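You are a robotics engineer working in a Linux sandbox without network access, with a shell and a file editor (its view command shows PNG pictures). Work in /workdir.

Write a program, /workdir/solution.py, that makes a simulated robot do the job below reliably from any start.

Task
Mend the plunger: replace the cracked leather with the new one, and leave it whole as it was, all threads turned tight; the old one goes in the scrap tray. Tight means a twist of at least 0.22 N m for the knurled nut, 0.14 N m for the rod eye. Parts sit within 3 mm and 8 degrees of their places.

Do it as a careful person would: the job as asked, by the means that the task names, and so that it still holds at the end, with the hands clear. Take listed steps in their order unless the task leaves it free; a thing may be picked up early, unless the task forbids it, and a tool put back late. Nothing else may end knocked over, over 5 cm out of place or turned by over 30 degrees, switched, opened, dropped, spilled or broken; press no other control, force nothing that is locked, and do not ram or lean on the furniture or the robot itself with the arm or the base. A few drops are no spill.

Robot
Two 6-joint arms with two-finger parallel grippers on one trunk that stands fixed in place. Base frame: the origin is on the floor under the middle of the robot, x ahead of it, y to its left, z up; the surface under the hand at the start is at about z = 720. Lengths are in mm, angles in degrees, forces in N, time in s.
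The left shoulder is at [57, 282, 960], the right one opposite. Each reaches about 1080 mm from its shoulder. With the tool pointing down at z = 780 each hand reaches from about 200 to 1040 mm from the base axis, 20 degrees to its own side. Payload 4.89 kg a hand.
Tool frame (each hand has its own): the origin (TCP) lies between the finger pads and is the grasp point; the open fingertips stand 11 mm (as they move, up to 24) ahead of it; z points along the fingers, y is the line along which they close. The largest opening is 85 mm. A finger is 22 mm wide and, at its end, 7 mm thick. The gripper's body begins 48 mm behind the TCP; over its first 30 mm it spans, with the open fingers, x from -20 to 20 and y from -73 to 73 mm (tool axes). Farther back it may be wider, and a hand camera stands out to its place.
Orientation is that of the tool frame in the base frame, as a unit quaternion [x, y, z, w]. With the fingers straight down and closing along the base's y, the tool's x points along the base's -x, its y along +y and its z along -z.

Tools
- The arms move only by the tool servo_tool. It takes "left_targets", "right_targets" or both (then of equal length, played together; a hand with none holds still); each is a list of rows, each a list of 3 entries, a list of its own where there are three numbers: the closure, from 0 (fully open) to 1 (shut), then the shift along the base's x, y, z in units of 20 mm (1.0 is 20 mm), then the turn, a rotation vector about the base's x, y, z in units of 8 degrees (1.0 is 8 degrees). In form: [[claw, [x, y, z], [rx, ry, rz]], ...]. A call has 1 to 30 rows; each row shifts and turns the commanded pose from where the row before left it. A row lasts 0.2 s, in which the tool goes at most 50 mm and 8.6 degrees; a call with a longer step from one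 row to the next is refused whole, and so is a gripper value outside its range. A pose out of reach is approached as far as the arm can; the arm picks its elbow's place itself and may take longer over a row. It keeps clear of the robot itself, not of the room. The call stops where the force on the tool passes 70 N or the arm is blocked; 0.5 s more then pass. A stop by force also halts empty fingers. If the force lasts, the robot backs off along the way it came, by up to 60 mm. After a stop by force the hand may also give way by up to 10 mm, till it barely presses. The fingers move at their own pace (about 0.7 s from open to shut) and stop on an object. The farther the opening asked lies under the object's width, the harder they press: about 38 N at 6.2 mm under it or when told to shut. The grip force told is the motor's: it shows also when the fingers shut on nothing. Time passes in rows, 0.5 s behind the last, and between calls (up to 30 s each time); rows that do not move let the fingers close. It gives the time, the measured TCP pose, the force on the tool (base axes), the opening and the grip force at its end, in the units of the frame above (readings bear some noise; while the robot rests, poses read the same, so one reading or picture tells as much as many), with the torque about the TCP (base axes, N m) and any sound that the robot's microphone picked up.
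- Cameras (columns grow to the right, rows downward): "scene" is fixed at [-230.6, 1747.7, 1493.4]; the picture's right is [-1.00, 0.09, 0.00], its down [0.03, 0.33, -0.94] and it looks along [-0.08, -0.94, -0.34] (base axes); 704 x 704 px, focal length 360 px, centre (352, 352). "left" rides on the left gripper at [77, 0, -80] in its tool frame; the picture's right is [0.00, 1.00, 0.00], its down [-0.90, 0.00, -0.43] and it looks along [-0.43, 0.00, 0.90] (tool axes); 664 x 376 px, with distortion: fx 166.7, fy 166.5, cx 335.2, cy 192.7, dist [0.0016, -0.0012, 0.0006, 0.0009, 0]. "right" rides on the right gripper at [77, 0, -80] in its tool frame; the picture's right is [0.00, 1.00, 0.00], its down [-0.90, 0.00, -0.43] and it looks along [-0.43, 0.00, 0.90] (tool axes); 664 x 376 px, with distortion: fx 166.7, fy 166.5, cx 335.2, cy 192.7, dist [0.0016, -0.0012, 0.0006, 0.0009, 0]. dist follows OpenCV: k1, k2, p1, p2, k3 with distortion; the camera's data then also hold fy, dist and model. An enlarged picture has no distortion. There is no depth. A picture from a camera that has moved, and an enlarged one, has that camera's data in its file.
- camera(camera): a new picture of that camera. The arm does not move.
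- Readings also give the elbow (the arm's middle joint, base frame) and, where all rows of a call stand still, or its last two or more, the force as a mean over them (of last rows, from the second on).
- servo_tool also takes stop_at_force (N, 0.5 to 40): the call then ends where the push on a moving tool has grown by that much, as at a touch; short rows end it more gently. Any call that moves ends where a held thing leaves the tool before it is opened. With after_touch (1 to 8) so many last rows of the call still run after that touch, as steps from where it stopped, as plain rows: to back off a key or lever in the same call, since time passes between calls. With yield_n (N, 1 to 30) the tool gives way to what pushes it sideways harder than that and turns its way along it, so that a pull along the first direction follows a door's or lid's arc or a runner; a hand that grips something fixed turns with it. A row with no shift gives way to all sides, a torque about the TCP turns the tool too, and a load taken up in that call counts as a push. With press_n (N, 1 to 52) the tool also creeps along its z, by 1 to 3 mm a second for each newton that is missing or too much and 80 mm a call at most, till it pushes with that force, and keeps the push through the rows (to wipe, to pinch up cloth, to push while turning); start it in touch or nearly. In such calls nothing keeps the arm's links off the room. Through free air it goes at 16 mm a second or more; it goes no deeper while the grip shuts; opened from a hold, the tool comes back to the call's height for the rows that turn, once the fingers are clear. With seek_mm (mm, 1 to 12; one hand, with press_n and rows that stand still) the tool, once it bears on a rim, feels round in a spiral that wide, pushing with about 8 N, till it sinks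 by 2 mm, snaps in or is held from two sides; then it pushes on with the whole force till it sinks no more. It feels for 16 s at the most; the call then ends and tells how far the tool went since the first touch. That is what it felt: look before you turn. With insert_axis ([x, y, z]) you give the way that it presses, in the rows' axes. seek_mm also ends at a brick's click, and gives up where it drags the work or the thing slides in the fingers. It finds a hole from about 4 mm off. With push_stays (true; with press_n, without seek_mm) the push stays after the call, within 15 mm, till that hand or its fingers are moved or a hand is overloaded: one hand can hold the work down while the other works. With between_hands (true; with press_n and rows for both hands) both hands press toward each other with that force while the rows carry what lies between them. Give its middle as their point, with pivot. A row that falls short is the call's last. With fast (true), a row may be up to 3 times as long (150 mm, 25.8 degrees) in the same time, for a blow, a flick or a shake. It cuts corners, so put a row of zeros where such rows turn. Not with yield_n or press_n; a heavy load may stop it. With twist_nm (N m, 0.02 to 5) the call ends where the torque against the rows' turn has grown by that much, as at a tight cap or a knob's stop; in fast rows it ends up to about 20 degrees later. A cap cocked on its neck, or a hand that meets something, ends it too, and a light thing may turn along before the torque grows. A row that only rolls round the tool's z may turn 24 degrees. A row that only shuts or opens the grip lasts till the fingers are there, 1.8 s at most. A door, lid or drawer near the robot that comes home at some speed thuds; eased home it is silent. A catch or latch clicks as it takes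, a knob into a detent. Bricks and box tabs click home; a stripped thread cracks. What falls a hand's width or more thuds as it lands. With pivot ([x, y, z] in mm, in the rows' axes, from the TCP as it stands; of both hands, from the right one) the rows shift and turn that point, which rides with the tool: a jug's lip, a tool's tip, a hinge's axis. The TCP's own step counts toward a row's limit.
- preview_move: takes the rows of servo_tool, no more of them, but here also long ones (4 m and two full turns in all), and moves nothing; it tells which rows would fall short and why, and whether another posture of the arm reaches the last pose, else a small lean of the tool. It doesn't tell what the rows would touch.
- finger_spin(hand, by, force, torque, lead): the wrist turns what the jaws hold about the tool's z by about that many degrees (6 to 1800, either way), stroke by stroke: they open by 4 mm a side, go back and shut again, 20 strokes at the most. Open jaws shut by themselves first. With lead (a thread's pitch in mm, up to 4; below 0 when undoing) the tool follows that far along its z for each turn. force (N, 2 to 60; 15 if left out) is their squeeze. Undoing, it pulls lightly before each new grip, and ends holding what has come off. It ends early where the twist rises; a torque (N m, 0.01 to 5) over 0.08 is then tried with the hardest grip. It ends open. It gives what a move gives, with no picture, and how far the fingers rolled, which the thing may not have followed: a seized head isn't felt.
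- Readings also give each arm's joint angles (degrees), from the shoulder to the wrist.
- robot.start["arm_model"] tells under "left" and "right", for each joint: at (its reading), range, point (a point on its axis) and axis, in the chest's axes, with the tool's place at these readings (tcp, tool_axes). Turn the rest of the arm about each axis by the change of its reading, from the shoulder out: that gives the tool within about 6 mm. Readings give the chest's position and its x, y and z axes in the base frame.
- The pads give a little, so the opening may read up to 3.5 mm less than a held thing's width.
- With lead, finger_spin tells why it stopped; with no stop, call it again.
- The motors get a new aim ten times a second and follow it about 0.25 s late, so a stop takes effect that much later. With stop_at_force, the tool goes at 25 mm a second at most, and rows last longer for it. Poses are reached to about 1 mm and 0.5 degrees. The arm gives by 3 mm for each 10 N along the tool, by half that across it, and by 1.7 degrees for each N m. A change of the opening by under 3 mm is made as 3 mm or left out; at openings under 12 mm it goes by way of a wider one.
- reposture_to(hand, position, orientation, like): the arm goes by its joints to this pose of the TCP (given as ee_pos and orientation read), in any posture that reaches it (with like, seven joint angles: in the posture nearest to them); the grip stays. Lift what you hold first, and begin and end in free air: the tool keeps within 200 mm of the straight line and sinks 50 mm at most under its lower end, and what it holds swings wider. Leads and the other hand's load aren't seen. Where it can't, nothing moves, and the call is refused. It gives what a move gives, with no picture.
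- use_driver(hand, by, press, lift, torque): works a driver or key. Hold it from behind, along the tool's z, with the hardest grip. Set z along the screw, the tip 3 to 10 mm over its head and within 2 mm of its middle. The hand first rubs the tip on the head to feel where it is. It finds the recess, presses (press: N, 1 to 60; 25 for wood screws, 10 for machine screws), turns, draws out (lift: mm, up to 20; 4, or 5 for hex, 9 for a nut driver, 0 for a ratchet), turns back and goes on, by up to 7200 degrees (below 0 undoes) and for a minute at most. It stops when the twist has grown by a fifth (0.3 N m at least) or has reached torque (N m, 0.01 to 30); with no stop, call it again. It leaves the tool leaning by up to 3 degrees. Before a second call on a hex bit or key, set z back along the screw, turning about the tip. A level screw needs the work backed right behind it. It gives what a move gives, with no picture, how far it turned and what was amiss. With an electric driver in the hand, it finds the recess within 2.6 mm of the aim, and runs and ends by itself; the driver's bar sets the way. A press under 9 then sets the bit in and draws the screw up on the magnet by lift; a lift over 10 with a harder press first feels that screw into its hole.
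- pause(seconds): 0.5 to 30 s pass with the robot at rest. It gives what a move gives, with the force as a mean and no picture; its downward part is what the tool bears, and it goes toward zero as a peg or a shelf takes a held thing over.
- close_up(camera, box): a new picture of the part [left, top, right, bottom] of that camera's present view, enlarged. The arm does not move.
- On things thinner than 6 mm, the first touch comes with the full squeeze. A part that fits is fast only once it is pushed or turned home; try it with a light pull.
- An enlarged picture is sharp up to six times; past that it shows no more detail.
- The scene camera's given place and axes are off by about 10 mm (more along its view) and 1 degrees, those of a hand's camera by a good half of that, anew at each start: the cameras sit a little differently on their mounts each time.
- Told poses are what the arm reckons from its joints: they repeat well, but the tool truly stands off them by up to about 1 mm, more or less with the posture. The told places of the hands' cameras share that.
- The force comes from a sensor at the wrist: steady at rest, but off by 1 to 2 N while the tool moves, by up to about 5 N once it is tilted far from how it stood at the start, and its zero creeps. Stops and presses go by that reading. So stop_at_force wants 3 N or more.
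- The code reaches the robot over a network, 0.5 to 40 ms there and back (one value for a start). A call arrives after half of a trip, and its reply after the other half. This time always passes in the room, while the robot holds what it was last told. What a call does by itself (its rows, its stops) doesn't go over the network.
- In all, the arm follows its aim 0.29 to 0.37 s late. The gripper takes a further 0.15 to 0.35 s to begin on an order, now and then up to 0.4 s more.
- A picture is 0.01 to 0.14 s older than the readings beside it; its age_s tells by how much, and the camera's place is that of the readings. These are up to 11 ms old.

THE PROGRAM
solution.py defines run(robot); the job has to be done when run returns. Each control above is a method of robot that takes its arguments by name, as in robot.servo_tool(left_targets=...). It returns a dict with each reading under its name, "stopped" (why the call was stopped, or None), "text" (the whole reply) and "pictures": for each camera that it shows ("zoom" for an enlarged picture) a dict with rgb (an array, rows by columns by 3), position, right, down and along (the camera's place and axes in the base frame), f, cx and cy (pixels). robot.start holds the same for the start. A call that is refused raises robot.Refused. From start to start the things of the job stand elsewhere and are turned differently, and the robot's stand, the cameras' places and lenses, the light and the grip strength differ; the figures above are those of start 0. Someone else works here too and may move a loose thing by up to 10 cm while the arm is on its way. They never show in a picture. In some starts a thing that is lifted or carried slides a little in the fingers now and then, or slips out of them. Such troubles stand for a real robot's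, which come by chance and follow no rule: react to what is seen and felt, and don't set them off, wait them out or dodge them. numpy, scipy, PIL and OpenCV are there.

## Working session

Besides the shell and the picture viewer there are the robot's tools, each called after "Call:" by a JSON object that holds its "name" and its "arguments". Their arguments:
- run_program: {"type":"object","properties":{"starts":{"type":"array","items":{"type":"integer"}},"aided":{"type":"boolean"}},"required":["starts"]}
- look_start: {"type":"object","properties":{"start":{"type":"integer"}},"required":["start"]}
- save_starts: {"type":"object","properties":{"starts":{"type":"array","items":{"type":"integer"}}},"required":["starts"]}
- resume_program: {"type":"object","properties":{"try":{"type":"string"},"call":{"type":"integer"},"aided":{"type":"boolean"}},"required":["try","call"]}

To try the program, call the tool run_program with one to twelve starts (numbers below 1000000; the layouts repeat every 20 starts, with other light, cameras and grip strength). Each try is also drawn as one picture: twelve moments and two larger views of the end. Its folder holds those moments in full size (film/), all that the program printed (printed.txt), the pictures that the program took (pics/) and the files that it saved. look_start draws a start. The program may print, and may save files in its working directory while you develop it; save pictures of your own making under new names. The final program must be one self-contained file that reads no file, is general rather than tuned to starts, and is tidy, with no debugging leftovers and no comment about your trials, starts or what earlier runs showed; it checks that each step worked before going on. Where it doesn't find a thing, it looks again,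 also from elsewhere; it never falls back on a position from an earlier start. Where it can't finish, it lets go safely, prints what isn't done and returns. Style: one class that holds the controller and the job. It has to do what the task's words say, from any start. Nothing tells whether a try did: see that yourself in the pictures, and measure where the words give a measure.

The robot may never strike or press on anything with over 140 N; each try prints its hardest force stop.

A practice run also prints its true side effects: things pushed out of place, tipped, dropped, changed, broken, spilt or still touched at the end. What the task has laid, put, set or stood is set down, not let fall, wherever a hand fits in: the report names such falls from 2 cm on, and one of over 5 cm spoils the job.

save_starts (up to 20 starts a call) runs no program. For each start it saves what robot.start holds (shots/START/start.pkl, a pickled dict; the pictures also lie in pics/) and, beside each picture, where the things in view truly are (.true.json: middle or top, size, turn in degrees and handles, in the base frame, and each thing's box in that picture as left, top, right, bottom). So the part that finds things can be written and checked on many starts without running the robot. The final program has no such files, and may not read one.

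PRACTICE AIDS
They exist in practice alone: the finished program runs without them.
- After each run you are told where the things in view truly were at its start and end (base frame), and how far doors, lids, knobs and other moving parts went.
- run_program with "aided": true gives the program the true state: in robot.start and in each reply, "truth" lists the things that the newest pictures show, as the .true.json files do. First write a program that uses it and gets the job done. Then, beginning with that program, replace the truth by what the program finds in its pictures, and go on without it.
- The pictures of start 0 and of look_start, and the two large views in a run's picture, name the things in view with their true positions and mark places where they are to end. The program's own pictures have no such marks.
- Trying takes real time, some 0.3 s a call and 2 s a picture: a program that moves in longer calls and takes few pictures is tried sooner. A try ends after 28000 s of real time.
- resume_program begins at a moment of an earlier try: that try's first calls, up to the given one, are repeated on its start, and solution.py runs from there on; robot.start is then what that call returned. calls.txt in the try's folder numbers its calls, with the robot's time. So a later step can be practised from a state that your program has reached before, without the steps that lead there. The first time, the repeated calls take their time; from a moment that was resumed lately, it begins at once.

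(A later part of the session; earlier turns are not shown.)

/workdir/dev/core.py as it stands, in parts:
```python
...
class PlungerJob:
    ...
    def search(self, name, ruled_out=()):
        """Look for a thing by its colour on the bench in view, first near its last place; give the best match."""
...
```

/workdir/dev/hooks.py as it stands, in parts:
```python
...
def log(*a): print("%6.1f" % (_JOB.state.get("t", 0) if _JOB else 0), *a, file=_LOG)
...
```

```bash
cd /workdir && awk '$1>372 && $1<462' runs/014_start12/log.txt | sed -E 's/ +/ /g' | cut -c1-250 | head -70
```

```text
 372.4 TRUTH MOVED cracked leather [650.0, -70.0, 785.0] -> [650.0, -71.0, 895.0] tilt 0
 372.4 lift>rise r 22 [0.0, 0.0, 109.0, 0.0, 0.0, 0.0] -> [645.6, -71.0, 908.5, -0.5, -34.9] F [0.2, -0.4, -0.7] M [0.04, -0.01, 0.02] op 53.1 H err [0.7, 0.0, -0.6] slant 0.0/0 yaw -90.0 
 372.4 fit check_hold cracked leather 0.67 moved [-1.8, -0.1, 0.1] err [-1.1, -0.1, -0.5] slant 0.1/0 
 373.6 travel>glide r 1 [0.0, 0.0, 21.7, -0.3, 0.0, 0.0] -> [645.7, -71.2, 929.7, -0.5, -35.2] F [-0.3, -0.2, -0.4] M [0.01, -0.03, 0.01] op 53.1 H err [0.9, -0.3, -0.4] slant 0.4/0 yaw -90.0 
 377.1 travel>glide r 13 [63.0, 349.5, 0.5, 0.1, 0.3, 0.5] -> [708.0, 279.1, 929.4, -0.3, -34.9] F [0.4, 0.3, -0.6] M [-0.02, 0.04, -0.02] op 53.1 H err [1.1, 0.0, 0.3] slant 0.4/0 yaw -90.0 
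 378.7 travel>glide r 5 [0.7, -0.8, -119.2, 0.1, 0.0, 0.3] -> [709.3, 278.2, 811.0, 0.3, -34.7] F [-0.1, -0.5, -0.1] M [0.05, -0.01, 0.04] op 53.1 H err [1.3, 0.2, -0.1] slant 0.3/0 yaw -89.0 
 378.7 fit check_hold cracked leather 0.73 moved [-1.0, -0.6, 0.1] err [0.3, -0.3, -0.1] slant 0.3/0 
 378.7 guess scrap tray #54 n 1 score [0.65] colour 0.79 err [0.8, -1.6, 0.5] slant 0.0/0 OK cpu 0.1
 379.7 put>glide r 1 [-0.6, -0.8, -4.8, -0.0, -0.3, -0.3] -> [708.5, 277.2, 805.6, 0.3, -34.7] F [-0.3, -0.4, -0.2] M [0.05, -0.02, 0.04] op 53.1 H err [1.5, 0.2, -0.5] slant 0.3/0 yaw -89.0 
 380.6 glide>glide r 1 [0.2, 0.2, 0.6, -0.0, -0.3, -0.3] -> [707.9, 277.1, 806.5, -0.4, -35.4] F [0.2, -0.5, -0.3] M [0.07, 0.03, 0.05] op 53.1 H err [1.1, 0.1, 0.4] slant 0.6/1 yaw -90.0 
 384.9 lower>sink r 24 [0.0, 0.0, -70.2, 0.0, 0.0, 0.0] -> [708.3, 277.2, 748.0, -0.4, -35.4] F [0.1, -0.6, 0.3] M [0.06, -0.01, 0.04] op 53.1 H err [0.5, -0.8, -0.1] slant 0.6/0 yaw -90.0 stopped in row 19 (right hand): the force on the tool changed
 386.1 release>open_to r 1 [0.0, 0.0, 0.0, 0.0, 0.0, 0.0] -> [708.2, 277.2, 748.0, -0.4, -35.4] F [0.0, -0.7, 0.1] M [0.07, 0.02, 0.06] op 72.5 
 389.1 release>rise r 12 [0.0, 0.0, 58.0, 0.0, 0.0, 0.0] -> [708.2, 277.6, 805.4, -0.4, -35.4] F [-0.2, -0.3, -0.5] M [0.03, -0.07, 0.02] op 72.5 
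 389.1 RELEASED cracked leather err [1.5, -0.8, -0.1] slant 0.6/0
 389.1 guess cracked leather #55 n 1 score [0.72] colour 0.81 err [0.1, -0.9, 0.0] slant 0.0/0 OK cpu 0.1
 389.1 guess new leather not in view
 390.8 travel>glide r 3 [-100.0, 0.0, 0.0, 0.0, -0.0, -0.0] -> [608.5, 277.2, 805.3, -0.3, -35.5] F [0.0, -0.3, 0.0] M [0.04, 0.02, 0.02] op 85.3 
 394.3 travel>glide r 14 [-65.5, -589.5, 65.3, 0.1, 30.5, 0.3] -> [542.6, -312.1, 871.8, -0.3, -4.9] F [0.2, -0.3, -1.4] M [0.07, -0.04, 0.04] op 85.3 
 395.5 travel>glide r 3 [100.4, -0.2, -1.2, -0.2, -0.1, 0.3] -> [643.2, -312.2, 869.8, 0.3, -4.6] F [-0.1, -0.7, -1.2] M [0.11, -0.09, 0.05] op 85.3 
 395.5 guess new leather #56 n 2 score [0.73, 0.57] colour 0.93 err [0.2, -1.1, 0.0] slant 0.0/0 OK cpu 0.2
 395.5 PLAN new leather rod ('right', [0.41, -0.22, -35.0, -35.0]) cpu 1.2
 398.4 travel>glide r 4 [44.0, -0.9, -63.8, 0.0, -30.4, -0.6] -> [686.8, -313.1, 806.5, -0.3, -35.2] F [-0.2, -0.5, -0.3] M [0.05, -0.04, 0.05] op 76.3 
 398.4 guess new leather #57 n 2 score [0.61, 0.52] colour 0.76 err [-0.1, -1.1, 0.0] slant 0.0/0 OK cpu 0.4
 399.9 take>glide r 1 [0.2, 0.1, -8.5, 0.3, 0.2, 0.1] -> [687.6, -313.2, 797.9, -0.3, -34.9] F [-0.2, -0.1, -0.2] M [0.0, -0.03, -0.01] op 76.3 
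 400.7 glide>glide r 1 [-0.6, 0.2, 0.1, -0.2, -0.1, 0.1] -> [686.7, -312.6, 797.8, -0.2, -35.3] F [-0.2, -0.5, -0.2] M [0.05, -0.03, 0.03] op 76.3 
 403.6 take>sink r 11 [0.0, 0.0, -44.2, 0.0, 0.0, 0.0] -> [687.2, -312.5, 753.4, -0.2, -35.3] F [0.0, -0.2, 0.2] M [0.02, 0.02, 0.03] op 76.3 
 405.5 grip>open_to r 1 [0.0, 0.0, 0.0, 0.0, 0.0, 0.0] -> [687.2, -312.5, 753.9, -0.2, -35.3] F [0.0, -0.4, 0.4] M [0.04, -0.02, 0.03] op 53.6 
 406.8 TRUTH MOVED new leather [692.0, -313.0, 740.0] -> [692.0, -313.0, 752.0] tilt 0
 406.8 lift>rise r 3 [0.0, 0.0, 12.0, 0.0, 0.0, 0.0] -> [686.8, -312.6, 765.4, -0.2, -35.2] F [-0.3, 0.1, -1.0] M [-0.01, -0.1, -0.03] op 53.6 H err [-0.5, 0.3, -0.5] slant 0.1/0 yaw -91.0 
 406.8 fit check_hold new leather 0.74 moved [0.5, -0.4, 0.0] err [-0.1, -0.1, -0.5] slant 0.3/0 
 408.5 travel>glide r 4 [0.0, 0.0, 90.0, 0.2, -0.0, -0.0] -> [687.3, -312.6, 855.5, -0.3, -35.0] F [0.1, -0.3, -1.1] M [0.02, -0.07, 0.01] op 53.6 H err [-0.0, -0.6, -0.4] slant 0.5/0 yaw -91.0 
 410.2 travel>glide r 10 [-40.8, 241.6, 67.5, -0.2, -0.3, 0.3] -> [662.8, -172.6, 894.6, 0.0, -35.4] F [0.0, -0.5, -0.3] M [0.05, -0.05, 0.01] op 49.3 H err [-8.4, 48.3, 150.7] slant 0.2/0 yaw -121.0 stopped in row 6 (right hand): the held thing left
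 410.2 TROUBLE the new leather slipped out of the fingers [('new leather', [676.0, -221.0, 730.0], 0)]
 411.0 let_go>open_to r 1 [0.0, 0.0, 0.0, 0.0, 0.0, 0.0] -> [662.8, -172.5, 894.6, 0.0, -35.5] F [0.1, -0.6, -0.8] M [0.06, -0.08, 0.03] op 49.3 
 412.5 travel>glide r 4 [-44.3, 0.7, -24.0, 0.2, 30.5, -0.1] -> [618.0, -171.7, 870.9, 0.3, -4.9] F [0.1, -0.7, -1.6] M [0.14, -0.09, 0.01] op 85.3 
 412.5 guess new leather #59 n 34 score [0.74, 0.58, 0.57] colour 0.96 err [0.6, -1.7, 0.0] slant 0.0/0 OK cpu 2.8
 417.9 travel>glide r 2 [0.0, 0.0, 52.5, 0.1, 0.0, 0.0] -> [618.1, -171.9, 922.8, 0.3, -4.9] F [0.1, -0.8, -1.8] M [0.13, -0.08, 0.02] op 85.3 
 420.3 travel>glide r 9 [45.8, -14.0, 0.6, 0.1, -0.1, -70.0] -> [663.9, -186.2, 923.7, -70.1, -4.8] F [-0.9, -0.1, -1.9] M [0.03, -0.21, 0.02] op 85.3 
 421.3 travel>glide r 2 [-0.0, 0.3, -60.3, -0.1, -0.2, 0.5] -> [664.0, -186.1, 863.8, -69.4, -5.4] F [-0.2, -0.6, -1.2] M [0.13, -0.1, 0.01] op 85.3 
 421.3 guess new leather #60 n 36 score [0.69, 0.69, 0.57] colour 0.95 err [0.6, -1.5, 0.0] slant 0.0/0 OK cpu 6.2
 421.3 PLAN new leather rod ('right', [0.71, -75.0, 48.0, 48.0]) cpu 1.7
 431.6 travel>glide r 7 [15.0, -45.3, -57.8, 50.8, 16.4, -5.5] -> [679.1, -231.0, 805.7, -75.1, 48.2] F [0.1, -2.5, -0.9] M [0.22, -0.03, -0.06] op 76.0 
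 431.6 guess new leather #61 n 2 score [0.7, 0.56] colour 0.60 err [0.5, -1.1, 0.0] slant 0.0/0 OK cpu 0.2
 432.6 take>glide r 1 [-0.2, -0.0, -7.7, -0.2, -0.0, 0.1] -> [679.3, -231.4, 797.7, -74.9, 48.2] F [0.3, -2.1, -0.6] M [0.16, -0.03, -0.02] op 76.0 
 436.1 take>sink r 14 [0.0, 0.0, -55.0, 0.0, 0.0, 0.0] -> [679.1, -231.7, 743.3, -74.9, 48.2] F [0.2, -2.3, -1.0] M [0.22, -0.02, -0.03] op 76.0 
 438.1 grip>open_to r 1 [0.0, 0.0, 0.0, 0.0, 0.0, 0.0] -> [679.2, -231.9, 743.6, -74.9, 48.2] F [0.7, 0.4, 2.8] M [-0.04, 0.05, -0.02] op 52.5 
 439.3 TRUTH MOVED new leather [676.0, -221.0, 730.0] -> [676.0, -221.0, 741.0] tilt 0
 439.3 lift>rise r 3 [0.0, 0.0, 12.0, 0.0, 0.0, 0.0] -> [678.6, -231.4, 754.3, -74.9, 48.2] F [0.2, 0.2, -0.2] M [-0.02, 0.02, 0.0] op 52.5 H err [-0.0, -0.6, -0.3] slant 0.0/0 yaw -121.0 
 439.3 fit check_hold new leather 0.71 moved [0.6, -1.1, 3.3] err [0.3, -0.9, 3.0] slant 4.7/0 
 441.4 travel>glide r 5 [0.0, 0.0, 120.0, 0.0, -0.0, 0.0] -> [678.5, -231.7, 874.8, -74.9, 48.1] F [0.6, -0.2, -0.4] M [0.01, 0.05, 0.02] op 52.5 H err [0.2, -1.2, 3.5] slant 4.9/0 yaw -121.0 
 443.3 travel>glide r 6 [-24.8, 150.4, 43.6, 4.7, 1.3, -0.1] -> [654.3, -80.6, 918.9, -75.0, 52.9] F [0.3, -0.1, -0.2] M [0.0, 0.01, 0.0] op 52.5 H err [0.8, -1.3, 2.4] slant 0.2/5 yaw -121.0 
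 443.3 fit check_hold new leather 0.7 moved [0.4, 0.4, 0.1] err [1.2, -1.0, 2.5] slant 0.3/5 
 443.3 guess plunger stand #64 n 1 score [0.0] colour 0.00 err [1.2, -1.0, 0.0] slant 0.0/0 REJECTED cpu 0.0
 443.3 guess plunger stand #65 n 9 score [0.43, 0.41, 0.39] colour 0.44 err [53.6, 333.4, 0.0] slant 0.0/0 REJECTED cpu 1.6
 446.1 put>glide r 1 [-0.6, -0.7, -4.5, 0.1, -0.2, 0.0] -> [653.4, -81.8, 914.5, -75.0, 52.9] F [0.4, 0.1, 0.3] M [-0.1, 0.01, 0.03] op 52.5 H err [0.9, -1.5, 3.0] slant 0.2/5 yaw -121.0 
 451.0 lower>sink r 41 [0.0, 0.0, -132.0, 0.0, 0.0, 0.0] -> [653.2, -81.6, 842.1, -75.1, 52.9] F [0.6, 0.1, 0.1] M [-0.05, 0.03, 0.03] op 52.5 H err [0.7, -1.3, 2.7] slant 0.2/4 yaw -121.0 stopped in row 22 (right hand): the force on the tool changed
 451.0 fit check_hold new leather 0.69 moved [0.3, 0.2, 0.0] err [1.0, -1.1, 2.7] slant 0.4/4 
 458.1 put>lower r 3 [0.0, 0.0, 0.0, 0.0, 0.0, 0.0] -> [653.1, -81.6, 797.6, -75.1, 52.8] F [0.5, 0.3, 0.2] M [-0.07, 0.03, 0.05] op 52.5 H err [0.6, -1.3, 3.1] slant 0.2/1 yaw -121.0 stopped in row 3 (right hand): it sank and bears again, or is held
 458.9 put>lower r 1 [0.0, 0.0, 3.5, 0.0, 0.0, 0.0] -> [653.0, -81.7, 800.8, -75.1, 52.8] F [0.3, 0.2, -0.4] M [-0.02, 0.02, 0.01] op 52.5 H err [0.5, -1.4, 2.3] slant 0.2/1 yaw -121.0 
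 460.4 lower>sink r 13 [0.0, 0.0, -18.2, 0.0, 0.0, 0.0] -> [653.2, -81.5, 797.4, -75.1, 52.8] F [0.4, 0.4, 0.9] M [-0.1, 0.03, 0.05] op 52.5 H err [0.7, -1.2, 2.9] slant 0.2/1 yaw -121.0 stopped in row 5 (right hand): the force on the tool changed by
 461.6 release>open_to r 1 [0.0, 0.0, 0.0, 0.0, 0.0, 0.0] -> [653.2, -81.4, 797.4, -75.0, 52.9] F [0.5, -0.2, 0.2] M [-0.02, 0.03, 0.03] op 72.8 
```

```bash
cd /workdir && grep -n -B12 -A6 -E "stopped in row.*(passed|70|limit|overload)" runs/014_start12/log.txt | sed -E 's/ +/ /g' | cut -c1-290 | head -40; grep -h -o "stopped in row [0-9]* ([a-z ]*): .*" runs/014_*/log.txt | sed -E 's/stopped in row [0-9]* \([a-z ]*\): //; s/[0-9.]+/N/g' | cut -c1-45 | sort | uniq -c
```

```text
293- 495.2 grip>open_to r 1 [0.0, 0.0, 0.0, 0.0, 0.0, 0.0] -> [680.1, 73.9, 760.8, -75.2, -35.3] F [0.5, -0.7, 0.3] M [0.02, 0.05, -0.01] op 45.5 
294- 496.4 TRUTH MOVED follower ring [682.0, 68.0, 735.0] -> [681.0, 67.0, 747.0] tilt 0
295- 496.4 lift>rise r 3 [0.0, 0.0, 12.0, 0.0, 0.0, 0.0] -> [679.7, 73.4, 772.2, -75.2, -35.3] F [0.0, 0.2, -2.9] M [-0.05, -0.02, 0.0] op 45.5 H err [0.2, 0.3, -0.6] slant 0.0/0 yaw -86.0 
296- 496.4 fit check_hold follower ring 0.79 moved [-0.1, 1.5, 0.8] err [0.1, 1.9, 0.2] slant 0.4/0 
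297- 498.2 travel>glide r 4 [-100.0, 0.0, 0.0, 0.0, -0.2, -0.0] -> [580.2, 74.0, 772.8, -75.2, -35.1] F [-0.1, 0.3, -2.5] M [-0.01, -0.02, 0.0] op 45.5 H err [-0.1, -0.0, -0.0] slant 0.4/0 yaw -86.0 
298- 500.4 travel>glide r 8 [-30.6, -139.0, 167.1, -0.2, 0.1, 0.2] -> [549.4, -66.0, 939.8, -75.1, -35.2] F [-0.3, 0.5, -2.9] M [-0.09, -0.05, 0.01] op 45.5 H err [0.0, -0.1, -0.0] slant 0.2/0 yaw -86.0 
299- 501.8 travel>glide r 4 [100.2, 1.0, 0.1, -0.1, 0.0, 0.1] -> [649.4, -64.1, 940.4, -75.1, -35.4] F [0.0, 0.1, -2.1] M [0.02, -0.0, 0.0] op 45.5 H err [-0.1, 0.7, -0.4] slant 0.2/0 yaw -86.0 
300- 501.8 fit check_hold follower ring 0.77 moved [0.1, 0.6, 0.2] err [-0.0, 1.5, -0.1] slant 0.8/0 
301- 501.8 guess plunger stand #78 n 1 score [0.65] colour 0.93 err [0.6, -0.4, 0.0] slant 0.0/0 OK cpu 0.2
302- 502.9 put>glide r 1 [0.2, -0.9, -4.5, 0.2, -0.2, 0.1] -> [650.0, -65.1, 935.4, -75.0, -35.2] F [0.0, 0.2, -2.3] M [0.0, -0.0, 0.01] op 45.5 H err [-0.3, -0.1, -0.4] slant 0.4/0 yaw -86.0 
303- 508.6 lower>sink r 40 [0.0, 0.0, -127.5, 0.0, 0.0, 0.0] -> [649.4, -64.7, 844.8, -75.1, -35.2] F [-0.6, -0.4, -2.3] M [-0.05, 0.03, -0.01] op 45.5 H err [0.0, 0.2, -0.0] slant 0.2/2 yaw -86.0 stopped in row 26 (right hand): the force on the tool changed by as much as was asked; the
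304- 508.6 fit check_hold follower ring 0.75 moved [-0.2, 1.7, 0.6] err [-0.1, 1.8, 0.6] slant 1.1/2 
305: 525.5 put>lower r 3 [0.0, 0.0, 0.0, 0.0, 0.0, 0.0] -> [646.2, -62.2, 818.9, -75.4, -36.4] F [-3.8, 2.8, 0.4] M [-0.11, 0.04, -0.03] op 44.7 H err [-0.2, 0.2, -0.8] slant 1.1/1 yaw -90.0 stopped in row 3 (right hand): the force on the tool passed its limit at 70 N (the reading
306- 526.3 put>lower r 1 [0.0, 0.0, 3.5, 0.0, 0.0, 0.0] -> [645.7, -62.6, 822.6, -75.6, -36.2] F [-0.1, 1.3, -2.7] M [0.0, 0.01, -0.02] op 44.7 H err [0.3, -0.1, -1.1] slant 0.9/1 yaw -90.0 
307- 527.8 lower>sink r 10 [0.0, 0.0, -14.5, 0.0, 0.0, 0.0] -> [645.8, -62.4, 818.9, -75.6, -36.2] F [0.1, 1.0, -2.7] M [-0.02, 0.02, -0.02] op 44.7 H err [0.4, 0.1, -0.8] slant 0.9/1 yaw -90.0 stopped in row 5 (right hand): the force on the tool changed by as much as was asked; the 
308- 529.0 release>open_to r 1 [0.0, 0.0, 0.0, 0.0, 0.0, 0.0] -> [645.9, -62.4, 819.1, -75.5, -36.2] F [-0.1, 0.4, -0.2] M [-0.06, -0.02, 0.0] op 60.3 
309- 533.6 release>rise r 20 [0.0, 0.0, 99.9, 0.0, 0.0, 0.0] -> [645.5, -62.5, 919.0, -75.5, -36.1] F [0.2, 0.3, -0.1] M [-0.05, 0.03, -0.03] op 60.3 
310- 533.6 RELEASED follower ring err [0.4, 0.1, -0.8] slant 0.9/0
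311- 536.3 travel>glide r 10 [-80.0, -7.6, 17.4, 7.5, 9.6, 75.5] -> [565.5, -70.3, 936.7, 0.4, -23.4] F [0.5, -0.4, 0.8] M [0.01, 0.09, -0.04] op 85.3 
      8 it sank and bears again, or is held from two 
    101 the force on the tool changed by as much as w
      1 the force on the tool passed its limit at N N
      3 the held thing left the tool; the commanded p
     14 the torque grew by the amount asked; the comm
```

```bash
cd /workdir && for f in runs/014_*/log.txt; do echo $f; grep -E "PLAN|lower>sink|put>lower r 3|TROUBLE" $f | awk '/PLAN/{p=$3" "$4" "$5; ok=($5=="rod")} ok&&!/PLAN/{print p, $0}' | grep -B1 "put>lower" | grep -v '^--' | sed -E 's/ +/ /g; s/r [0-9]+ \[[^]]*\] ->//; s/stopped in row.*: //' | cut -c1-200; done
```

```text
runs/014_start11/log.txt
runs/014_start12/log.txt
new leather rod 451.0 lower>sink  [653.2, -81.6, 842.1, -75.1, 52.9] F [0.6, 0.1, 0.1] M [-0.05, 0.03, 0.03] op 52.5 H err [0.7, -1.3, 2.7] slant 0.2/4 yaw -121.0 the force on the tool changed by as m
new leather rod 458.1 put>lower  [653.1, -81.6, 797.6, -75.1, 52.8] F [0.5, 0.3, 0.2] M [-0.07, 0.03, 0.05] op 52.5 H err [0.6, -1.3, 3.1] slant 0.2/1 yaw -121.0 it sank and bears again, or is held fr
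follower ring rod 508.6 lower>sink  [649.4, -64.7, 844.8, -75.1, -35.2] F [-0.6, -0.4, -2.3] M [-0.05, 0.03, -0.01] op 45.5 H err [0.0, 0.2, -0.0] slant 0.2/2 yaw -86.0 the force on the tool changed b
follower ring rod 525.5 put>lower  [646.2, -62.2, 818.9, -75.4, -36.4] F [-3.8, 2.8, 0.4] M [-0.11, 0.04, -0.03] op 44.7 H err [-0.2, 0.2, -0.8] slant 1.1/1 yaw -90.0 the force on the tool passed its 
runs/014_start13/log.txt
new leather rod 444.7 lower>sink  [646.4, -20.1, 828.9, -0.3, -35.4] F [-0.7, -0.6, -1.1] M [0.09, -0.15, 0.04] op 52.8 H err [0.7, -0.1, -0.1] slant 0.0/1 yaw -81.0 the force on the tool changed by a
new leather rod 451.5 put>lower  [645.7, -20.2, 798.9, -0.8, -35.6] F [0.3, 0.8, -0.6] M [0.0, -0.08, -0.02] op 52.8 H err [1.0, -0.3, -0.1] slant 0.3/0 yaw -81.0 it sank and bears again, or is held f
runs/014_start14/log.txt
new leather rod 454.2 lower>sink  [750.1, 63.7, 830.1, 89.7, -35.2] F [0.6, 0.8, 0.6] M [-0.08, 0.01, 0.04] op 52.9 H err [0.1, -1.1, 0.5] slant 0.4/1 yaw 80.0 the force on the tool changed by as much
new leather rod 459.8 put>lower  [749.8, 63.5, 799.5, 89.8, -35.5] F [0.6, -0.3, 1.2] M [0.01, 0.04, 0.05] op 52.9 H err [-0.1, -1.3, -0.1] slant 0.5/0 yaw 80.0 it sank and bears again, or is held fro
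valve disc rod 686.9 lower>sink  [750.1, 68.7, 893.9, -0.5, 0.0] F [-1.0, 0.5, -1.3] M [0.07, -0.14, 0.0] op 40.0 H err [0.1, -0.3, -0.0] slant 0.2/1 yaw 94.0 the force on the tool changed by as much 
valve disc rod 711.6 put>lower  [750.1, 70.1, 846.2, -0.8, -0.5] F [3.3, -0.1, 5.6] M [0.15, -0.05, -0.05] op 43.7 H err [0.2, -0.1, -0.7] slant 0.8/0 yaw 94.0 
valve weight rod 744.2 lower>sink  [749.5, 68.9, 884.9, 0.1, -0.1] F [0.3, 0.6, -1.4] M [-0.07, 0.02, -0.03] op 32.0 H err [-1.2, -0.2, -0.5] slant 0.6/1 yaw 90.0 the force on the tool changed by as m
valve weight rod 757.0 put>lower  [749.0, 70.4, 858.5, 0.1, -0.6] F [1.1, -0.2, 0.5] M [0.0, -0.03, -0.02] op 32.0 H err [-0.5, 0.3, -0.9] slant 0.7/0 yaw 91.0 it sank and bears again, or is held from
runs/014_start5/log.txt
new leather rod 429.1 lower>sink  [695.1, -120.1, 830.8, -0.1, -35.5] F [-0.3, 0.2, -0.1] M [0.06, -0.11, -0.01] op 52.7 H err [1.4, 0.8, 1.9] slant 0.0/3 yaw -75.0 the force on the tool changed by as
new leather rod 434.3 put>lower  [695.4, -120.0, 800.1, -0.2, -35.7] F [0.0, 0.8, 0.5] M [-0.07, -0.04, -0.05] op 52.7 H err [-2.8, -0.6, 0.2] slant 3.4/0 yaw -75.0 it sank and bears again, or is held
runs/014_start6/log.txt
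new leather rod 428.6 lower>sink  [644.6, 29.0, 843.6, 0.2, -35.2] F [-0.6, 0.4, -0.5] M [0.06, -0.1, 0.02] op 52.7 H err [-1.5, 0.1, -0.5] slant 0.5/1 yaw -103.0 the force on the tool changed by as m
new leather rod 436.9 put>lower  [643.9, 29.7, 798.7, -0.1, -35.7] F [0.7, -0.3, 1.2] M [0.03, 0.0, 0.0] op 52.7 H err [-1.1, -0.4, -0.4] slant 0.5/0 yaw -104.0 it sank and bears again, or is held fro
valve disc rod 662.7 lower>sink  [649.9, 29.3, 895.1, -0.2, -0.1] F [-0.3, 1.2, 0.3] M [0.02, -0.05, 0.02] op 40.1 H err [-0.2, 0.2, 0.2] slant 0.5/0 yaw -90.0 the force on the tool changed by as much
valve disc rod 684.5 put>lower  [648.8, 30.4, 846.3, 0.0, 0.0] F [-0.5, 2.1, 6.0] M [-0.05, -0.01, 0.0] op 43.9 H err [-0.3, 0.5, -0.6] slant 0.0/0 yaw -90.0 
runs/014_start8/log.txt
runs/014_start9/log.txt
new leather rod 413.5 lower>sink  [646.0, -119.5, 843.2, -0.0, -35.4] F [0.5, 0.1, -0.5] M [-0.02, 0.0, -0.01] op 52.9 H err [-0.1, 0.5, -0.0] slant 0.0/1 yaw -110.0 the force on the tool changed by a
new leather rod 420.3 put>lower  [645.6, -119.5, 799.3, -0.1, -35.9] F [0.2, -0.3, -0.7] M [0.04, -0.03, 0.04] op 52.9 H err [-0.4, 0.5, 0.1] slant 0.5/0 yaw -109.0 it sank and bears again, or is held
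follower ring rod 452.9 lower>sink  [644.7, -119.3, 859.9, 0.1, -35.2] F [-0.3, -0.1, -2.4] M [0.02, -0.03, 0.01] op 45.9 H err [-0.1, 0.8, 0.1] slant 0.0/1 yaw -96.0 the force on the tool changed by 
follower ring rod 461.0 put>lower  [643.2, -120.2, 820.7, -0.4, -35.5] F [0.6, 1.1, -2.4] M [-0.05, -0.04, -0.02] op 45.9 H err [-0.4, 0.8, -0.1] slant 0.4/0 yaw -98.0 it sank and bears again, or is h
```

```bash
cd /workdir && python3 - <<'EOF'
import re,glob,numpy as np
for f in sorted(glob.glob('runs/014_*/log.txt')):
    prev=None; cur=None; out=[]
    for l in open(f):
        m=re.search(r'PLAN (\w+ \w+) (\w+)',l)
        if m: cur=m[1]+'>'+m[2]; prev=None
        m=re.search(r'(\S+>\S+) .* H err (\[.*?\]) slant ([\d.]+)/(\d+)',l)
        if m and 'roll' not in m[1] and 'regrip' not in m[1]:
            e=np.array(eval(m[2]))
            if prev is not None and np.linalg.norm(e-prev)>2.5 and not re.search('comes_free|start_thread',m[1]): out.append('  %s %s %s %s -> %s tilt %s/%s'%(l.split()[0],cur,m[1],prev,e,m[3],m[4]))
            prev=e
        elif m: prev=None
        m=re.search(r'fit check_hold (\w+ \w+) ([\d.]+) moved (\[.*?\]) err (\[.*?\]) slant (\S+)',l)
        if m and (np.linalg.norm(eval(m[3]))>3 or float(m[5].split('/')[0])>3): out.append('  %s CHECK %s %s moved %s err %s %s'%(l.split()[0],cur,m[2],m[3],m[4],m[5]))
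    print(f); print('\n'.join(out))
EOF
```

```text
runs/014_start11/log.txt
  128.3 rod eye>bench travel>glide [ 1.9  0.3 -0. ] -> [ 2.1 -0.8  4. ] tilt 0.1/1
  304.7 knurled nut>bench lift>rise [-0.4 -0.5 -0.5] -> [-0.  -0.8 63.9] tilt 0.2/0
  411.6 CHECK cracked leather>scrap 0.74 moved [-5.7, 0.2, 1.3] err [-6.1, -0.5, 1.0] 0.6/0
  415.0 cracked leather>scrap travel>glide [-0.5 -0.6 -0.3] -> [-5.6  0.3  1.7] tilt 0.6/0
runs/014_start12/log.txt
  192.1 CHECK valve disc>bench 0.82 moved [-1.3, -0.5, 2.8] err [-1.0, -0.5, 1.8] 0.1/0
  304.7 CHECK knurled nut>bench 0.69 moved [1.9, -0.2, 0.9] err [1.9, -0.8, 1.2] 4.0/1
  410.2 new leather>rod travel>glide [-0.  -0.6 -0.4] -> [ -8.4  48.3 150.7] tilt 0.2/0
  439.3 CHECK new leather>rod 0.71 moved [0.6, -1.1, 3.3] err [0.3, -0.9, 3.0] 4.7/0
  441.4 new leather>rod travel>glide [-0.  -0.6 -0.3] -> [ 0.2 -1.2  3.5] tilt 4.9/0
runs/014_start13/log.txt
  293.4 knurled nut>bench lift>rise [ 0.7 -0.1  0.2] -> [ 1.6  0.5 20.8] tilt 0.5/0
  363.5 CHECK follower ring>bench 0.81 moved [-0.8, 0.2, 2.9] err [-0.2, -0.2, 2.5] 0.5/0
  368.3 CHECK follower ring>bench 0.81 moved [-0.8, 0.4, 2.9] err [0.5, 0.6, 3.1] 0.4/0
runs/014_start14/log.txt

runs/014_start5/log.txt
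  346.8 CHECK follower ring>bench 0.79 moved [-0.4, -0.1, 3.2] err [-0.5, 0.6, 2.9] 1.1/0
  351.9 CHECK follower ring>bench 0.78 moved [-0.4, -0.1, 3.3] err [-0.1, 0.4, 3.4] 1.3/0
  422.3 CHECK new leather>rod 0.7 moved [-3.2, -0.2, 0.7] err [-2.4, -0.3, 0.7] 0.2/0
  429.1 CHECK new leather>rod 0.71 moved [-3.0, -0.5, -1.0] err [-2.2, 0.3, 0.9] 3.2/3
  434.3 new leather>rod put>lower [1.4 0.8 1.9] -> [-2.8 -0.6  0.2] tilt 3.4/0
runs/014_start6/log.txt
  349.7 CHECK follower ring>bench 0.89 moved [-0.1, -0.5, 3.0] err [-0.4, -0.3, 2.7] 0.9/0
  422.5 CHECK new leather>rod 0.69 moved [-3.2, -0.4, 0.5] err [-3.8, -0.7, 0.3] 0.4/0
  739.6 rod eye>rod travel>glide [-1.1  0.2  0.2] -> [-0.4 -0.3  3.9] tilt 0.1/0
runs/014_start8/log.txt
  380.5 CHECK cracked leather>scrap 0.74 moved [-4.8, 0.4, 1.8] err [-6.4, 1.4, 1.8] 1.0/0
  381.9 cracked leather>scrap travel>glide [-1.8  1.  -0. ] -> [-5.9  0.5  1.9] tilt 1.2/0
  386.9 CHECK cracked leather>scrap 0.79 moved [5.1, 2.7, -1.3] err [-0.5, 0.8, 0.2] 0.9/1
  388.0 cracked leather>scrap put>glide [-5.5 -1.9  1.5] -> [-0.2  0.9  0.3] tilt 0.3/0
  642.9 CHECK valve disc>rod 0.84 moved [-1.0, -0.0, 2.9] err [-1.3, -0.1, 1.1] 2.2/0
  648.6 CHECK valve disc>rod 0.79 moved [-0.9, 0.0, 3.0] err [-1.2, 0.4, 1.4] 2.7/1
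runs/014_start9/log.txt
  332.9 CHECK follower ring>bench 0.88 moved [-1.2, -0.7, 2.9] err [-1.5, 0.6, 3.3] 0.9/0
  337.6 CHECK follower ring>bench 0.89 moved [-1.1, -0.3, 2.9] err [-0.7, 0.7, 3.2] 0.9/0
```

```bash
cd /workdir && python3 - <<'EOF'
import re,glob,numpy as np
for f in sorted(glob.glob('runs/014_*/log.txt')):
    cur=None; out={}
    for l in open(f):
        m=re.search(r'PLAN (\w+ \w+) (\w+)',l)
        if m: cur=m[1]
        m=re.search(r'(tighten|screw_down)>roll .*-> (\[.*?\]) F (\[.*?\]) M (\[.*?\]) op (\S+) .*yaw (\S+)',l)
        if m:
            p,M=eval(m[2]),eval(m[4]); out.setdefault(cur,[]).append(('|' if m[1]!='tighten' else '')+'%.0f/%.0f:%.2f'%(p[3],float(m[6]),M[2]))
    print(f[9:-8])
    for k,v in out.items(): print('  ',k[-3:],' '.join(v[5:] if 'nut' in k else v[6:8]+['..']+v[-4:]))
EOF
```

```text
start11
start12
   nut |-149/130:0.04 |127/70:-0.21 125/68:0.11 122/67:0.27 121/66:0.21 118/66:0.13 114/66:0.00 112/66:0.27 110/66:0.36 109/65:0.28 108/64:0.44 106/64:0.53
   eye |-91/-91:-0.14 -93/-93:0.16 .. -105/-105:0.24 -106/-106:0.23 -108/-108:0.23 -108/-108:0.71
start13
   nut |-145/127:0.07 |128/63:-0.11 126/60:0.11 123/58:0.29 122/57:0.29 120/57:0.31 118/57:0.31 117/57:0.34 115/57:0.30 114/57:0.21 112/57:0.24 111/57:0.18 110/56:0.14 108/56:0.18 106/56:0.05 105/56:0.02 103/56:0.02 102/56:0.21 101/56:0.42 99/55:0.35 98/55:0.53
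   eye |-79/-79:-0.18 -81/-81:0.17 .. -90/-90:0.20 -92/-91:0.23 -93/-93:0.22 -94/-94:0.47
start14
   nut |-142/-81:0.02 |136/-139:-0.12 134/-141:0.14 131/-144:0.13 128/-147:0.16 126/-148:0.35 124/-148:0.26 122/-148:0.29 121/-148:0.27 119/-148:0.28 118/-148:0.21 116/-148:0.20 115/-148:0.14 113/-148:0.12 112/-148:0.08 110/-148:0.04 109/-148:0.01 108/-148:0.21 106/-149:0.35 105/-149:0.43 103/-149:0.41 102/-149:0.49 100/-149:0.43 99/-149:0.42 97/-150:0.43 96/-150:0.36 94/-150:0.34 92/-150:0.29
   eye |-75/105:-0.13 -77/103:0.13 .. -89/91:0.25 -90/90:0.26 -92/88:0.26 -93/87:0.41
start5
   nut |-154/129:0.04 |125/72:-0.10 123/70:0.20 120/69:0.16 116/69:0.14 114/68:0.24 112/67:0.25 111/66:0.35 110/66:0.42 108/65:0.48 107/64:0.46 105/63:0.53
   eye |-88/-88:-0.12 -90/-90:0.15 .. -102/-102:0.27 -103/-103:0.27 -105/-105:0.26 -106/-106:0.35
start6
   nut |-141/112:0.05 |135/53:-0.14 132/52:0.08 129/52:0.05 127/51:0.24 126/50:0.24 124/49:0.31 122/48:0.34 121/47:0.43 120/47:0.42 118/45:0.26 117/44:0.36 115/43:0.46 114/43:0.48 112/43:0.42 111/43:0.32 109/43:0.38 108/43:0.36 106/43:0.30 104/42:0.34 103/42:0.22 101/42:0.27 100/42:0.23 98/42:0.22 97/42:0.20 95/42:0.18 94/42:0.14 92/42:0.09
   eye |-75/-75:-0.13 -77/-77:0.16 .. -89/-89:0.25 -91/-90:0.24 -92/-92:0.26 -93/-92:0.63
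start8
   nut |-150/135:0.04 |120/73:-0.11 117/71:0.15 115/69:0.22 113/68:0.28 112/67:0.32 110/66:0.38 109/66:0.44 108/65:0.47 106/64:0.48 104/64:0.49 103/64:0.46 101/64:0.43 100/63:0.44 98/63:0.29 97/63:0.34 95/63:0.25 94/63:0.32 92/63:0.27 90/63:0.22 89/63:0.23 87/63:0.17 86/63:0.04 84/63:0.08 82/63:-0.05 81/63:-0.01 80/63:0.05
   eye |-73/-73:-0.14 -75/-75:0.13 .. -88/-88:0.25 -90/-90:0.24 -91/-91:0.23 -92/-92:0.54
start9
   nut |-153/112:0.04 |122/50:-0.01 119/48:0.22 118/46:0.25 116/45:0.38 115/44:0.45 114/44:0.58
   eye |-74/-75:-0.16 -77/-77:0.13 .. -89/-89:0.21 -90/-90:0.22 -92/-91:0.24 -92/-92:0.79
```

```bash
cd /workdir && for s in 6 14; do awk '/PLAN valve disc rod/{a=1} /PLAN valve weight rod/{a=0} a' runs/014_start$s/log.txt | grep -v -E "guess|TRUTH" | sed -E 's/ +/ /g; s/stopped in row.*: //' | cut -c1-215 | tail -n +5; done; grep -h -A1 "PLAN valve disc" runs/014_*/log.txt >/dev/null; for f in runs/014_*/log.txt; do awk '/PLAN valve disc/{a=1} /PLAN (valve weight|knurled)/{a=0} a&&/ H err/' $f | sed -E 's/.* op ([0-9.]+) .*/\1/' | tr '\n' ' '; echo; done
```

```text
 651.8 grip>open_to r 1 [0.0, 0.0, 0.0, 0.0, 0.0, 0.0] -> [509.9, 128.4, 743.9, -0.2, 0.0] F [-0.2, 0.0, 3.0] M [-0.06, -0.01, 0.01] op 40.5 
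 653.1 lift>rise r 3 [0.0, 0.0, 12.0, 0.0, 0.0, 0.0] -> [509.7, 128.5, 755.1, -0.2, 0.0] F [-0.2, -0.4, -0.8] M [0.05, -0.04, -0.03] op 40.1 H err [-0.4, 0.5, 0.2] slant 0.1/0 yaw -90.0 
 653.1 fit check_hold valve disc 0.88 moved [-1.6, -0.5, 2.1] err [-2.0, 0.0, 2.3] slant 0.2/0 
 655.0 travel>glide r 4 [-100.0, 0.0, 0.0, -0.1, 0.0, -0.0] -> [410.4, 128.4, 755.1, -0.2, 0.0] F [0.1, 0.1, -0.5] M [-0.0, 0.01, 0.0] op 40.1 H err [-0.7, -0.6, 0.2] slant 0.1/0 yaw -90.0 
 657.6 travel>glide r 9 [139.4, -99.2, 167.9, -0.1, 0.0, 0.2] -> [549.7, 28.8, 923.8, 0.3, 0.0] F [-0.2, 0.2, -0.4] M [-0.03, -0.03, -0.01] op 40.1 H err [-0.4, -0.3, -0.1] slant 0.5/0 yaw -90.0 
 659.1 travel>glide r 4 [100.1, 0.4, -0.8, 0.2, 0.0, -0.3] -> [649.6, 29.7, 923.1, -0.2, 0.0] F [-0.4, 0.1, -0.6] M [-0.02, -0.04, -0.01] op 40.1 H err [-0.5, -0.2, 0.2] slant 0.1/0 yaw -90.0 
 659.1 fit check_hold valve disc 0.87 moved [-1.5, -0.4, 1.6] err [-2.0, -0.6, 1.8] slant 0.2/0 
 660.3 put>glide r 1 [0.2, -0.5, -4.1, -0.3, 0.0, 0.2] -> [650.1, 28.9, 918.6, -0.2, -0.1] F [-0.5, -0.2, -0.2] M [0.05, -0.08, 0.0] op 40.1 H err [0.0, -0.2, -0.3] slant 0.5/0 yaw -90.0 
 662.7 lower>sink r 32 [0.0, 0.0, -83.5, 0.0, 0.0, 0.0] -> [649.9, 29.3, 895.1, -0.2, -0.1] F [-0.3, 1.2, 0.3] M [0.02, -0.05, 0.02] op 40.1 H err [-0.2, 0.2, 0.2] slant 0.5/0 yaw -90.0 the force on the tool changed
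 662.7 fit check_hold valve disc 0.87 moved [-1.7, -0.4, 1.7] err [-1.8, -0.2, 1.9] slant 0.4/0 
 684.5 put>lower r 3 [0.0, 0.0, 0.0, 0.0, 0.0, 0.0] -> [648.8, 30.4, 846.3, 0.0, 0.0] F [-0.5, 2.1, 6.0] M [-0.05, -0.01, 0.0] op 43.9 H err [-0.3, 0.5, -0.6] slant 0.0/0 yaw -90.0 
 685.5 put>lower r 1 [0.0, 0.0, 3.5, 0.0, 0.0, 0.0] -> [648.9, 29.4, 846.2, 0.0, 0.0] F [0.1, 1.1, -0.1] M [-0.0, 0.02, 0.0] op 43.9 H err [-0.2, 0.5, -0.7] slant 0.0/0 yaw -90.0 
 686.7 lower>sink r 8 [0.0, 0.0, -12.0, 0.0, 0.0, 0.0] -> [649.0, 29.4, 846.2, 0.0, 0.0] F [0.2, 0.4, 0.4] M [-0.0, 0.01, 0.01] op 43.9 H err [-0.1, 0.5, -0.7] slant 0.0/0 yaw -90.0 the force on the tool changed by 
 688.0 release>open_to r 1 [0.0, 0.0, 0.0, 0.0, 0.0, 0.0] -> [649.0, 29.4, 846.2, 0.0, 0.0] F [0.2, 0.0, -0.5] M [-0.01, 0.02, 0.02] op 58.1 
 691.7 release>rise r 15 [0.0, 0.0, 72.8, 0.0, 0.0, 0.0] -> [649.1, 29.0, 919.8, 0.0, 0.0] F [-0.2, 0.1, -0.0] M [0.01, -0.03, 0.0] op 58.1 
 691.7 RELEASED valve disc err [-0.1, 0.5, -0.7] slant 0.0/0
 693.3 travel>glide r 3 [-84.4, 1.4, 17.0, -0.2, -23.0, -0.0] -> [564.3, 30.1, 936.6, -0.2, -22.7] F [0.6, 0.8, -0.5] M [-0.06, 0.07, -0.01] op 84.7 
 674.6 take>sink r 13 [0.0, 0.0, -54.2, 0.0, 0.0, 0.0] -> [510.1, 87.8, 743.4, 0.5, -0.1] F [1.2, 0.2, 0.0] M [0.01, 0.16, 0.0] op 62.3 
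 676.8 grip>open_to r 1 [0.0, 0.0, 0.0, 0.0, 0.0, 0.0] -> [510.1, 87.6, 743.9, 0.5, -0.1] F [-0.8, -0.3, 0.6] M [-0.01, -0.13, 0.01] op 40.5 
 678.1 lift>rise r 3 [0.0, 0.0, 12.0, 0.0, 0.0, 0.0] -> [509.9, 87.5, 755.2, 0.5, -0.0] F [-1.3, -0.2, -1.4] M [0.0, -0.16, -0.01] op 40.5 H err [-0.1, -0.5, 0.3] slant 0.1/1 yaw 95.0 
 678.1 fit check_hold valve disc 0.87 moved [-1.1, -0.3, 1.8] err [-1.2, -0.8, 2.1] slant 0.8/1 
 679.5 travel>glide r 3 [0.0, 0.0, 60.0, -0.1, -0.0, 0.0] -> [509.9, 87.5, 815.2, 0.5, 0.3] F [-0.8, -0.2, -1.3] M [0.01, -0.09, -0.02] op 40.5 H err [-0.2, -0.6, -0.7] slant 0.6/1 yaw 95.0 
 682.2 travel>glide r 10 [240.0, -18.8, 107.7, 0.2, -0.5, -0.5] -> [749.2, 68.9, 923.3, 0.1, -0.3] F [-0.1, -0.5, -0.1] M [0.06, 0.0, -0.03] op 40.5 H err [-0.7, -0.1, -0.6] slant 0.3/1 yaw 95.0 
 682.2 fit check_hold valve disc 0.86 moved [-0.5, -0.5, 1.5] err [-1.2, -0.6, 0.9] slant 0.1/1 
 683.4 put>glide r 1 [0.7, -0.2, -4.4, 0.0, 0.2, -0.1] -> [750.6, 69.4, 919.6, 0.1, -0.1] F [-0.9, -0.4, 0.1] M [0.03, -0.12, 0.0] op 40.5 H err [-0.4, 0.4, -0.3] slant 0.1/1 yaw 95.0 
 684.3 glide>glide r 1 [-0.7, -0.7, -0.7, 0.0, -0.0, -0.1] -> [749.8, 67.9, 918.3, -0.5, -0.0] F [-0.8, -0.3, -0.1] M [0.03, -0.1, -0.01] op 40.5 H err [-0.2, -0.1, -0.6] slant 0.3/1 yaw 94.0 
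 686.9 lower>sink r 32 [0.0, 0.0, -83.3, 0.0, 0.0, 0.0] -> [750.1, 68.7, 893.9, -0.5, 0.0] F [-1.0, 0.5, -1.3] M [0.07, -0.14, 0.0] op 40.0 H err [0.1, -0.3, -0.0] slant 0.2/1 yaw 94.0 the force on the tool changed 
 686.9 fit check_hold valve disc 0.84 moved [-1.6, -0.2, 2.2] err [-1.4, -0.5, 2.2] slant 0.8/1 
 711.6 put>lower r 3 [0.0, 0.0, 0.0, 0.0, 0.0, 0.0] -> [750.1, 70.1, 846.2, -0.8, -0.5] F [3.3, -0.1, 5.6] M [0.15, -0.05, -0.05] op 43.7 H err [0.2, -0.1, -0.7] slant 0.8/0 yaw 94.0 
 712.6 put>lower r 1 [0.0, 0.0, 3.5, 0.0, 0.0, 0.0] -> [748.9, 69.8, 847.1, -0.8, 0.1] F [0.2, -0.5, -1.3] M [0.04, -0.05, 0.0] op 43.7 H err [-0.2, -0.4, -0.8] slant 0.9/0 yaw 94.0 
 713.8 lower>sink r 8 [0.0, 0.0, -12.0, 0.0, 0.0, 0.0] -> [749.0, 69.7, 846.0, -0.8, 0.1] F [-0.9, -0.2, -0.1] M [0.01, -0.13, -0.01] op 43.7 H err [-0.1, -0.5, -0.9] slant 0.9/0 yaw 94.0 the force on the tool chang
 715.1 release>open_to r 1 [0.0, 0.0, 0.0, 0.0, 0.0, 0.0] -> [749.0, 69.7, 846.0, -0.8, 0.1] F [-0.6, 0.0, -1.1] M [-0.03, -0.06, 0.0] op 57.5 
 718.8 release>rise r 15 [0.0, 0.0, 73.0, 0.0, 0.0, 0.0] -> [748.6, 69.9, 920.0, -0.8, 0.1] F [0.0, -0.6, -0.8] M [0.05, 0.01, -0.03] op 57.5 
 718.8 RELEASED valve disc err [-0.1, -0.5, -0.9] slant 0.9/0
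 720.1 travel>glide r 3 [-83.6, -0.3, 17.0, 0.5, -23.1, 0.8] -> [664.4, 69.2, 936.5, 0.1, -23.1] F [-0.4, -0.4, -0.9] M [0.04, -0.04, -0.04] op 85.1 
44.0 44.0 44.0 44.0 44.0 44.0 
43.5 43.5 43.5 43.5 43.5 43.5 40.0 40.0 40.0 40.0 40.0 40.0 43.5 
43.9 43.9 43.9 43.9 43.9 43.9 40.8 40.8 40.8 40.8 40.8 43.9 
43.9 43.7 43.7 43.7 43.7 43.7 40.5 40.5 40.5 40.5 40.5 40.0 43.7 43.7 43.7 
44.1 44.1 44.1 44.1 44.1 44.1 39.7 39.7 39.7 39.7 39.7 44.1 
43.9 43.9 43.9 43.9 43.9 43.9 40.1 40.1 40.1 40.1 40.1 40.1 43.9 43.9 43.9 
44.0 44.0 44.0 44.0 44.0 44.0 39.6 39.6 39.6 39.6 39.6 44.0 
44.0 44.0 44.0 44.0 44.0 44.0 39.7 39.7 39.7 39.7 39.7 44.0 
```

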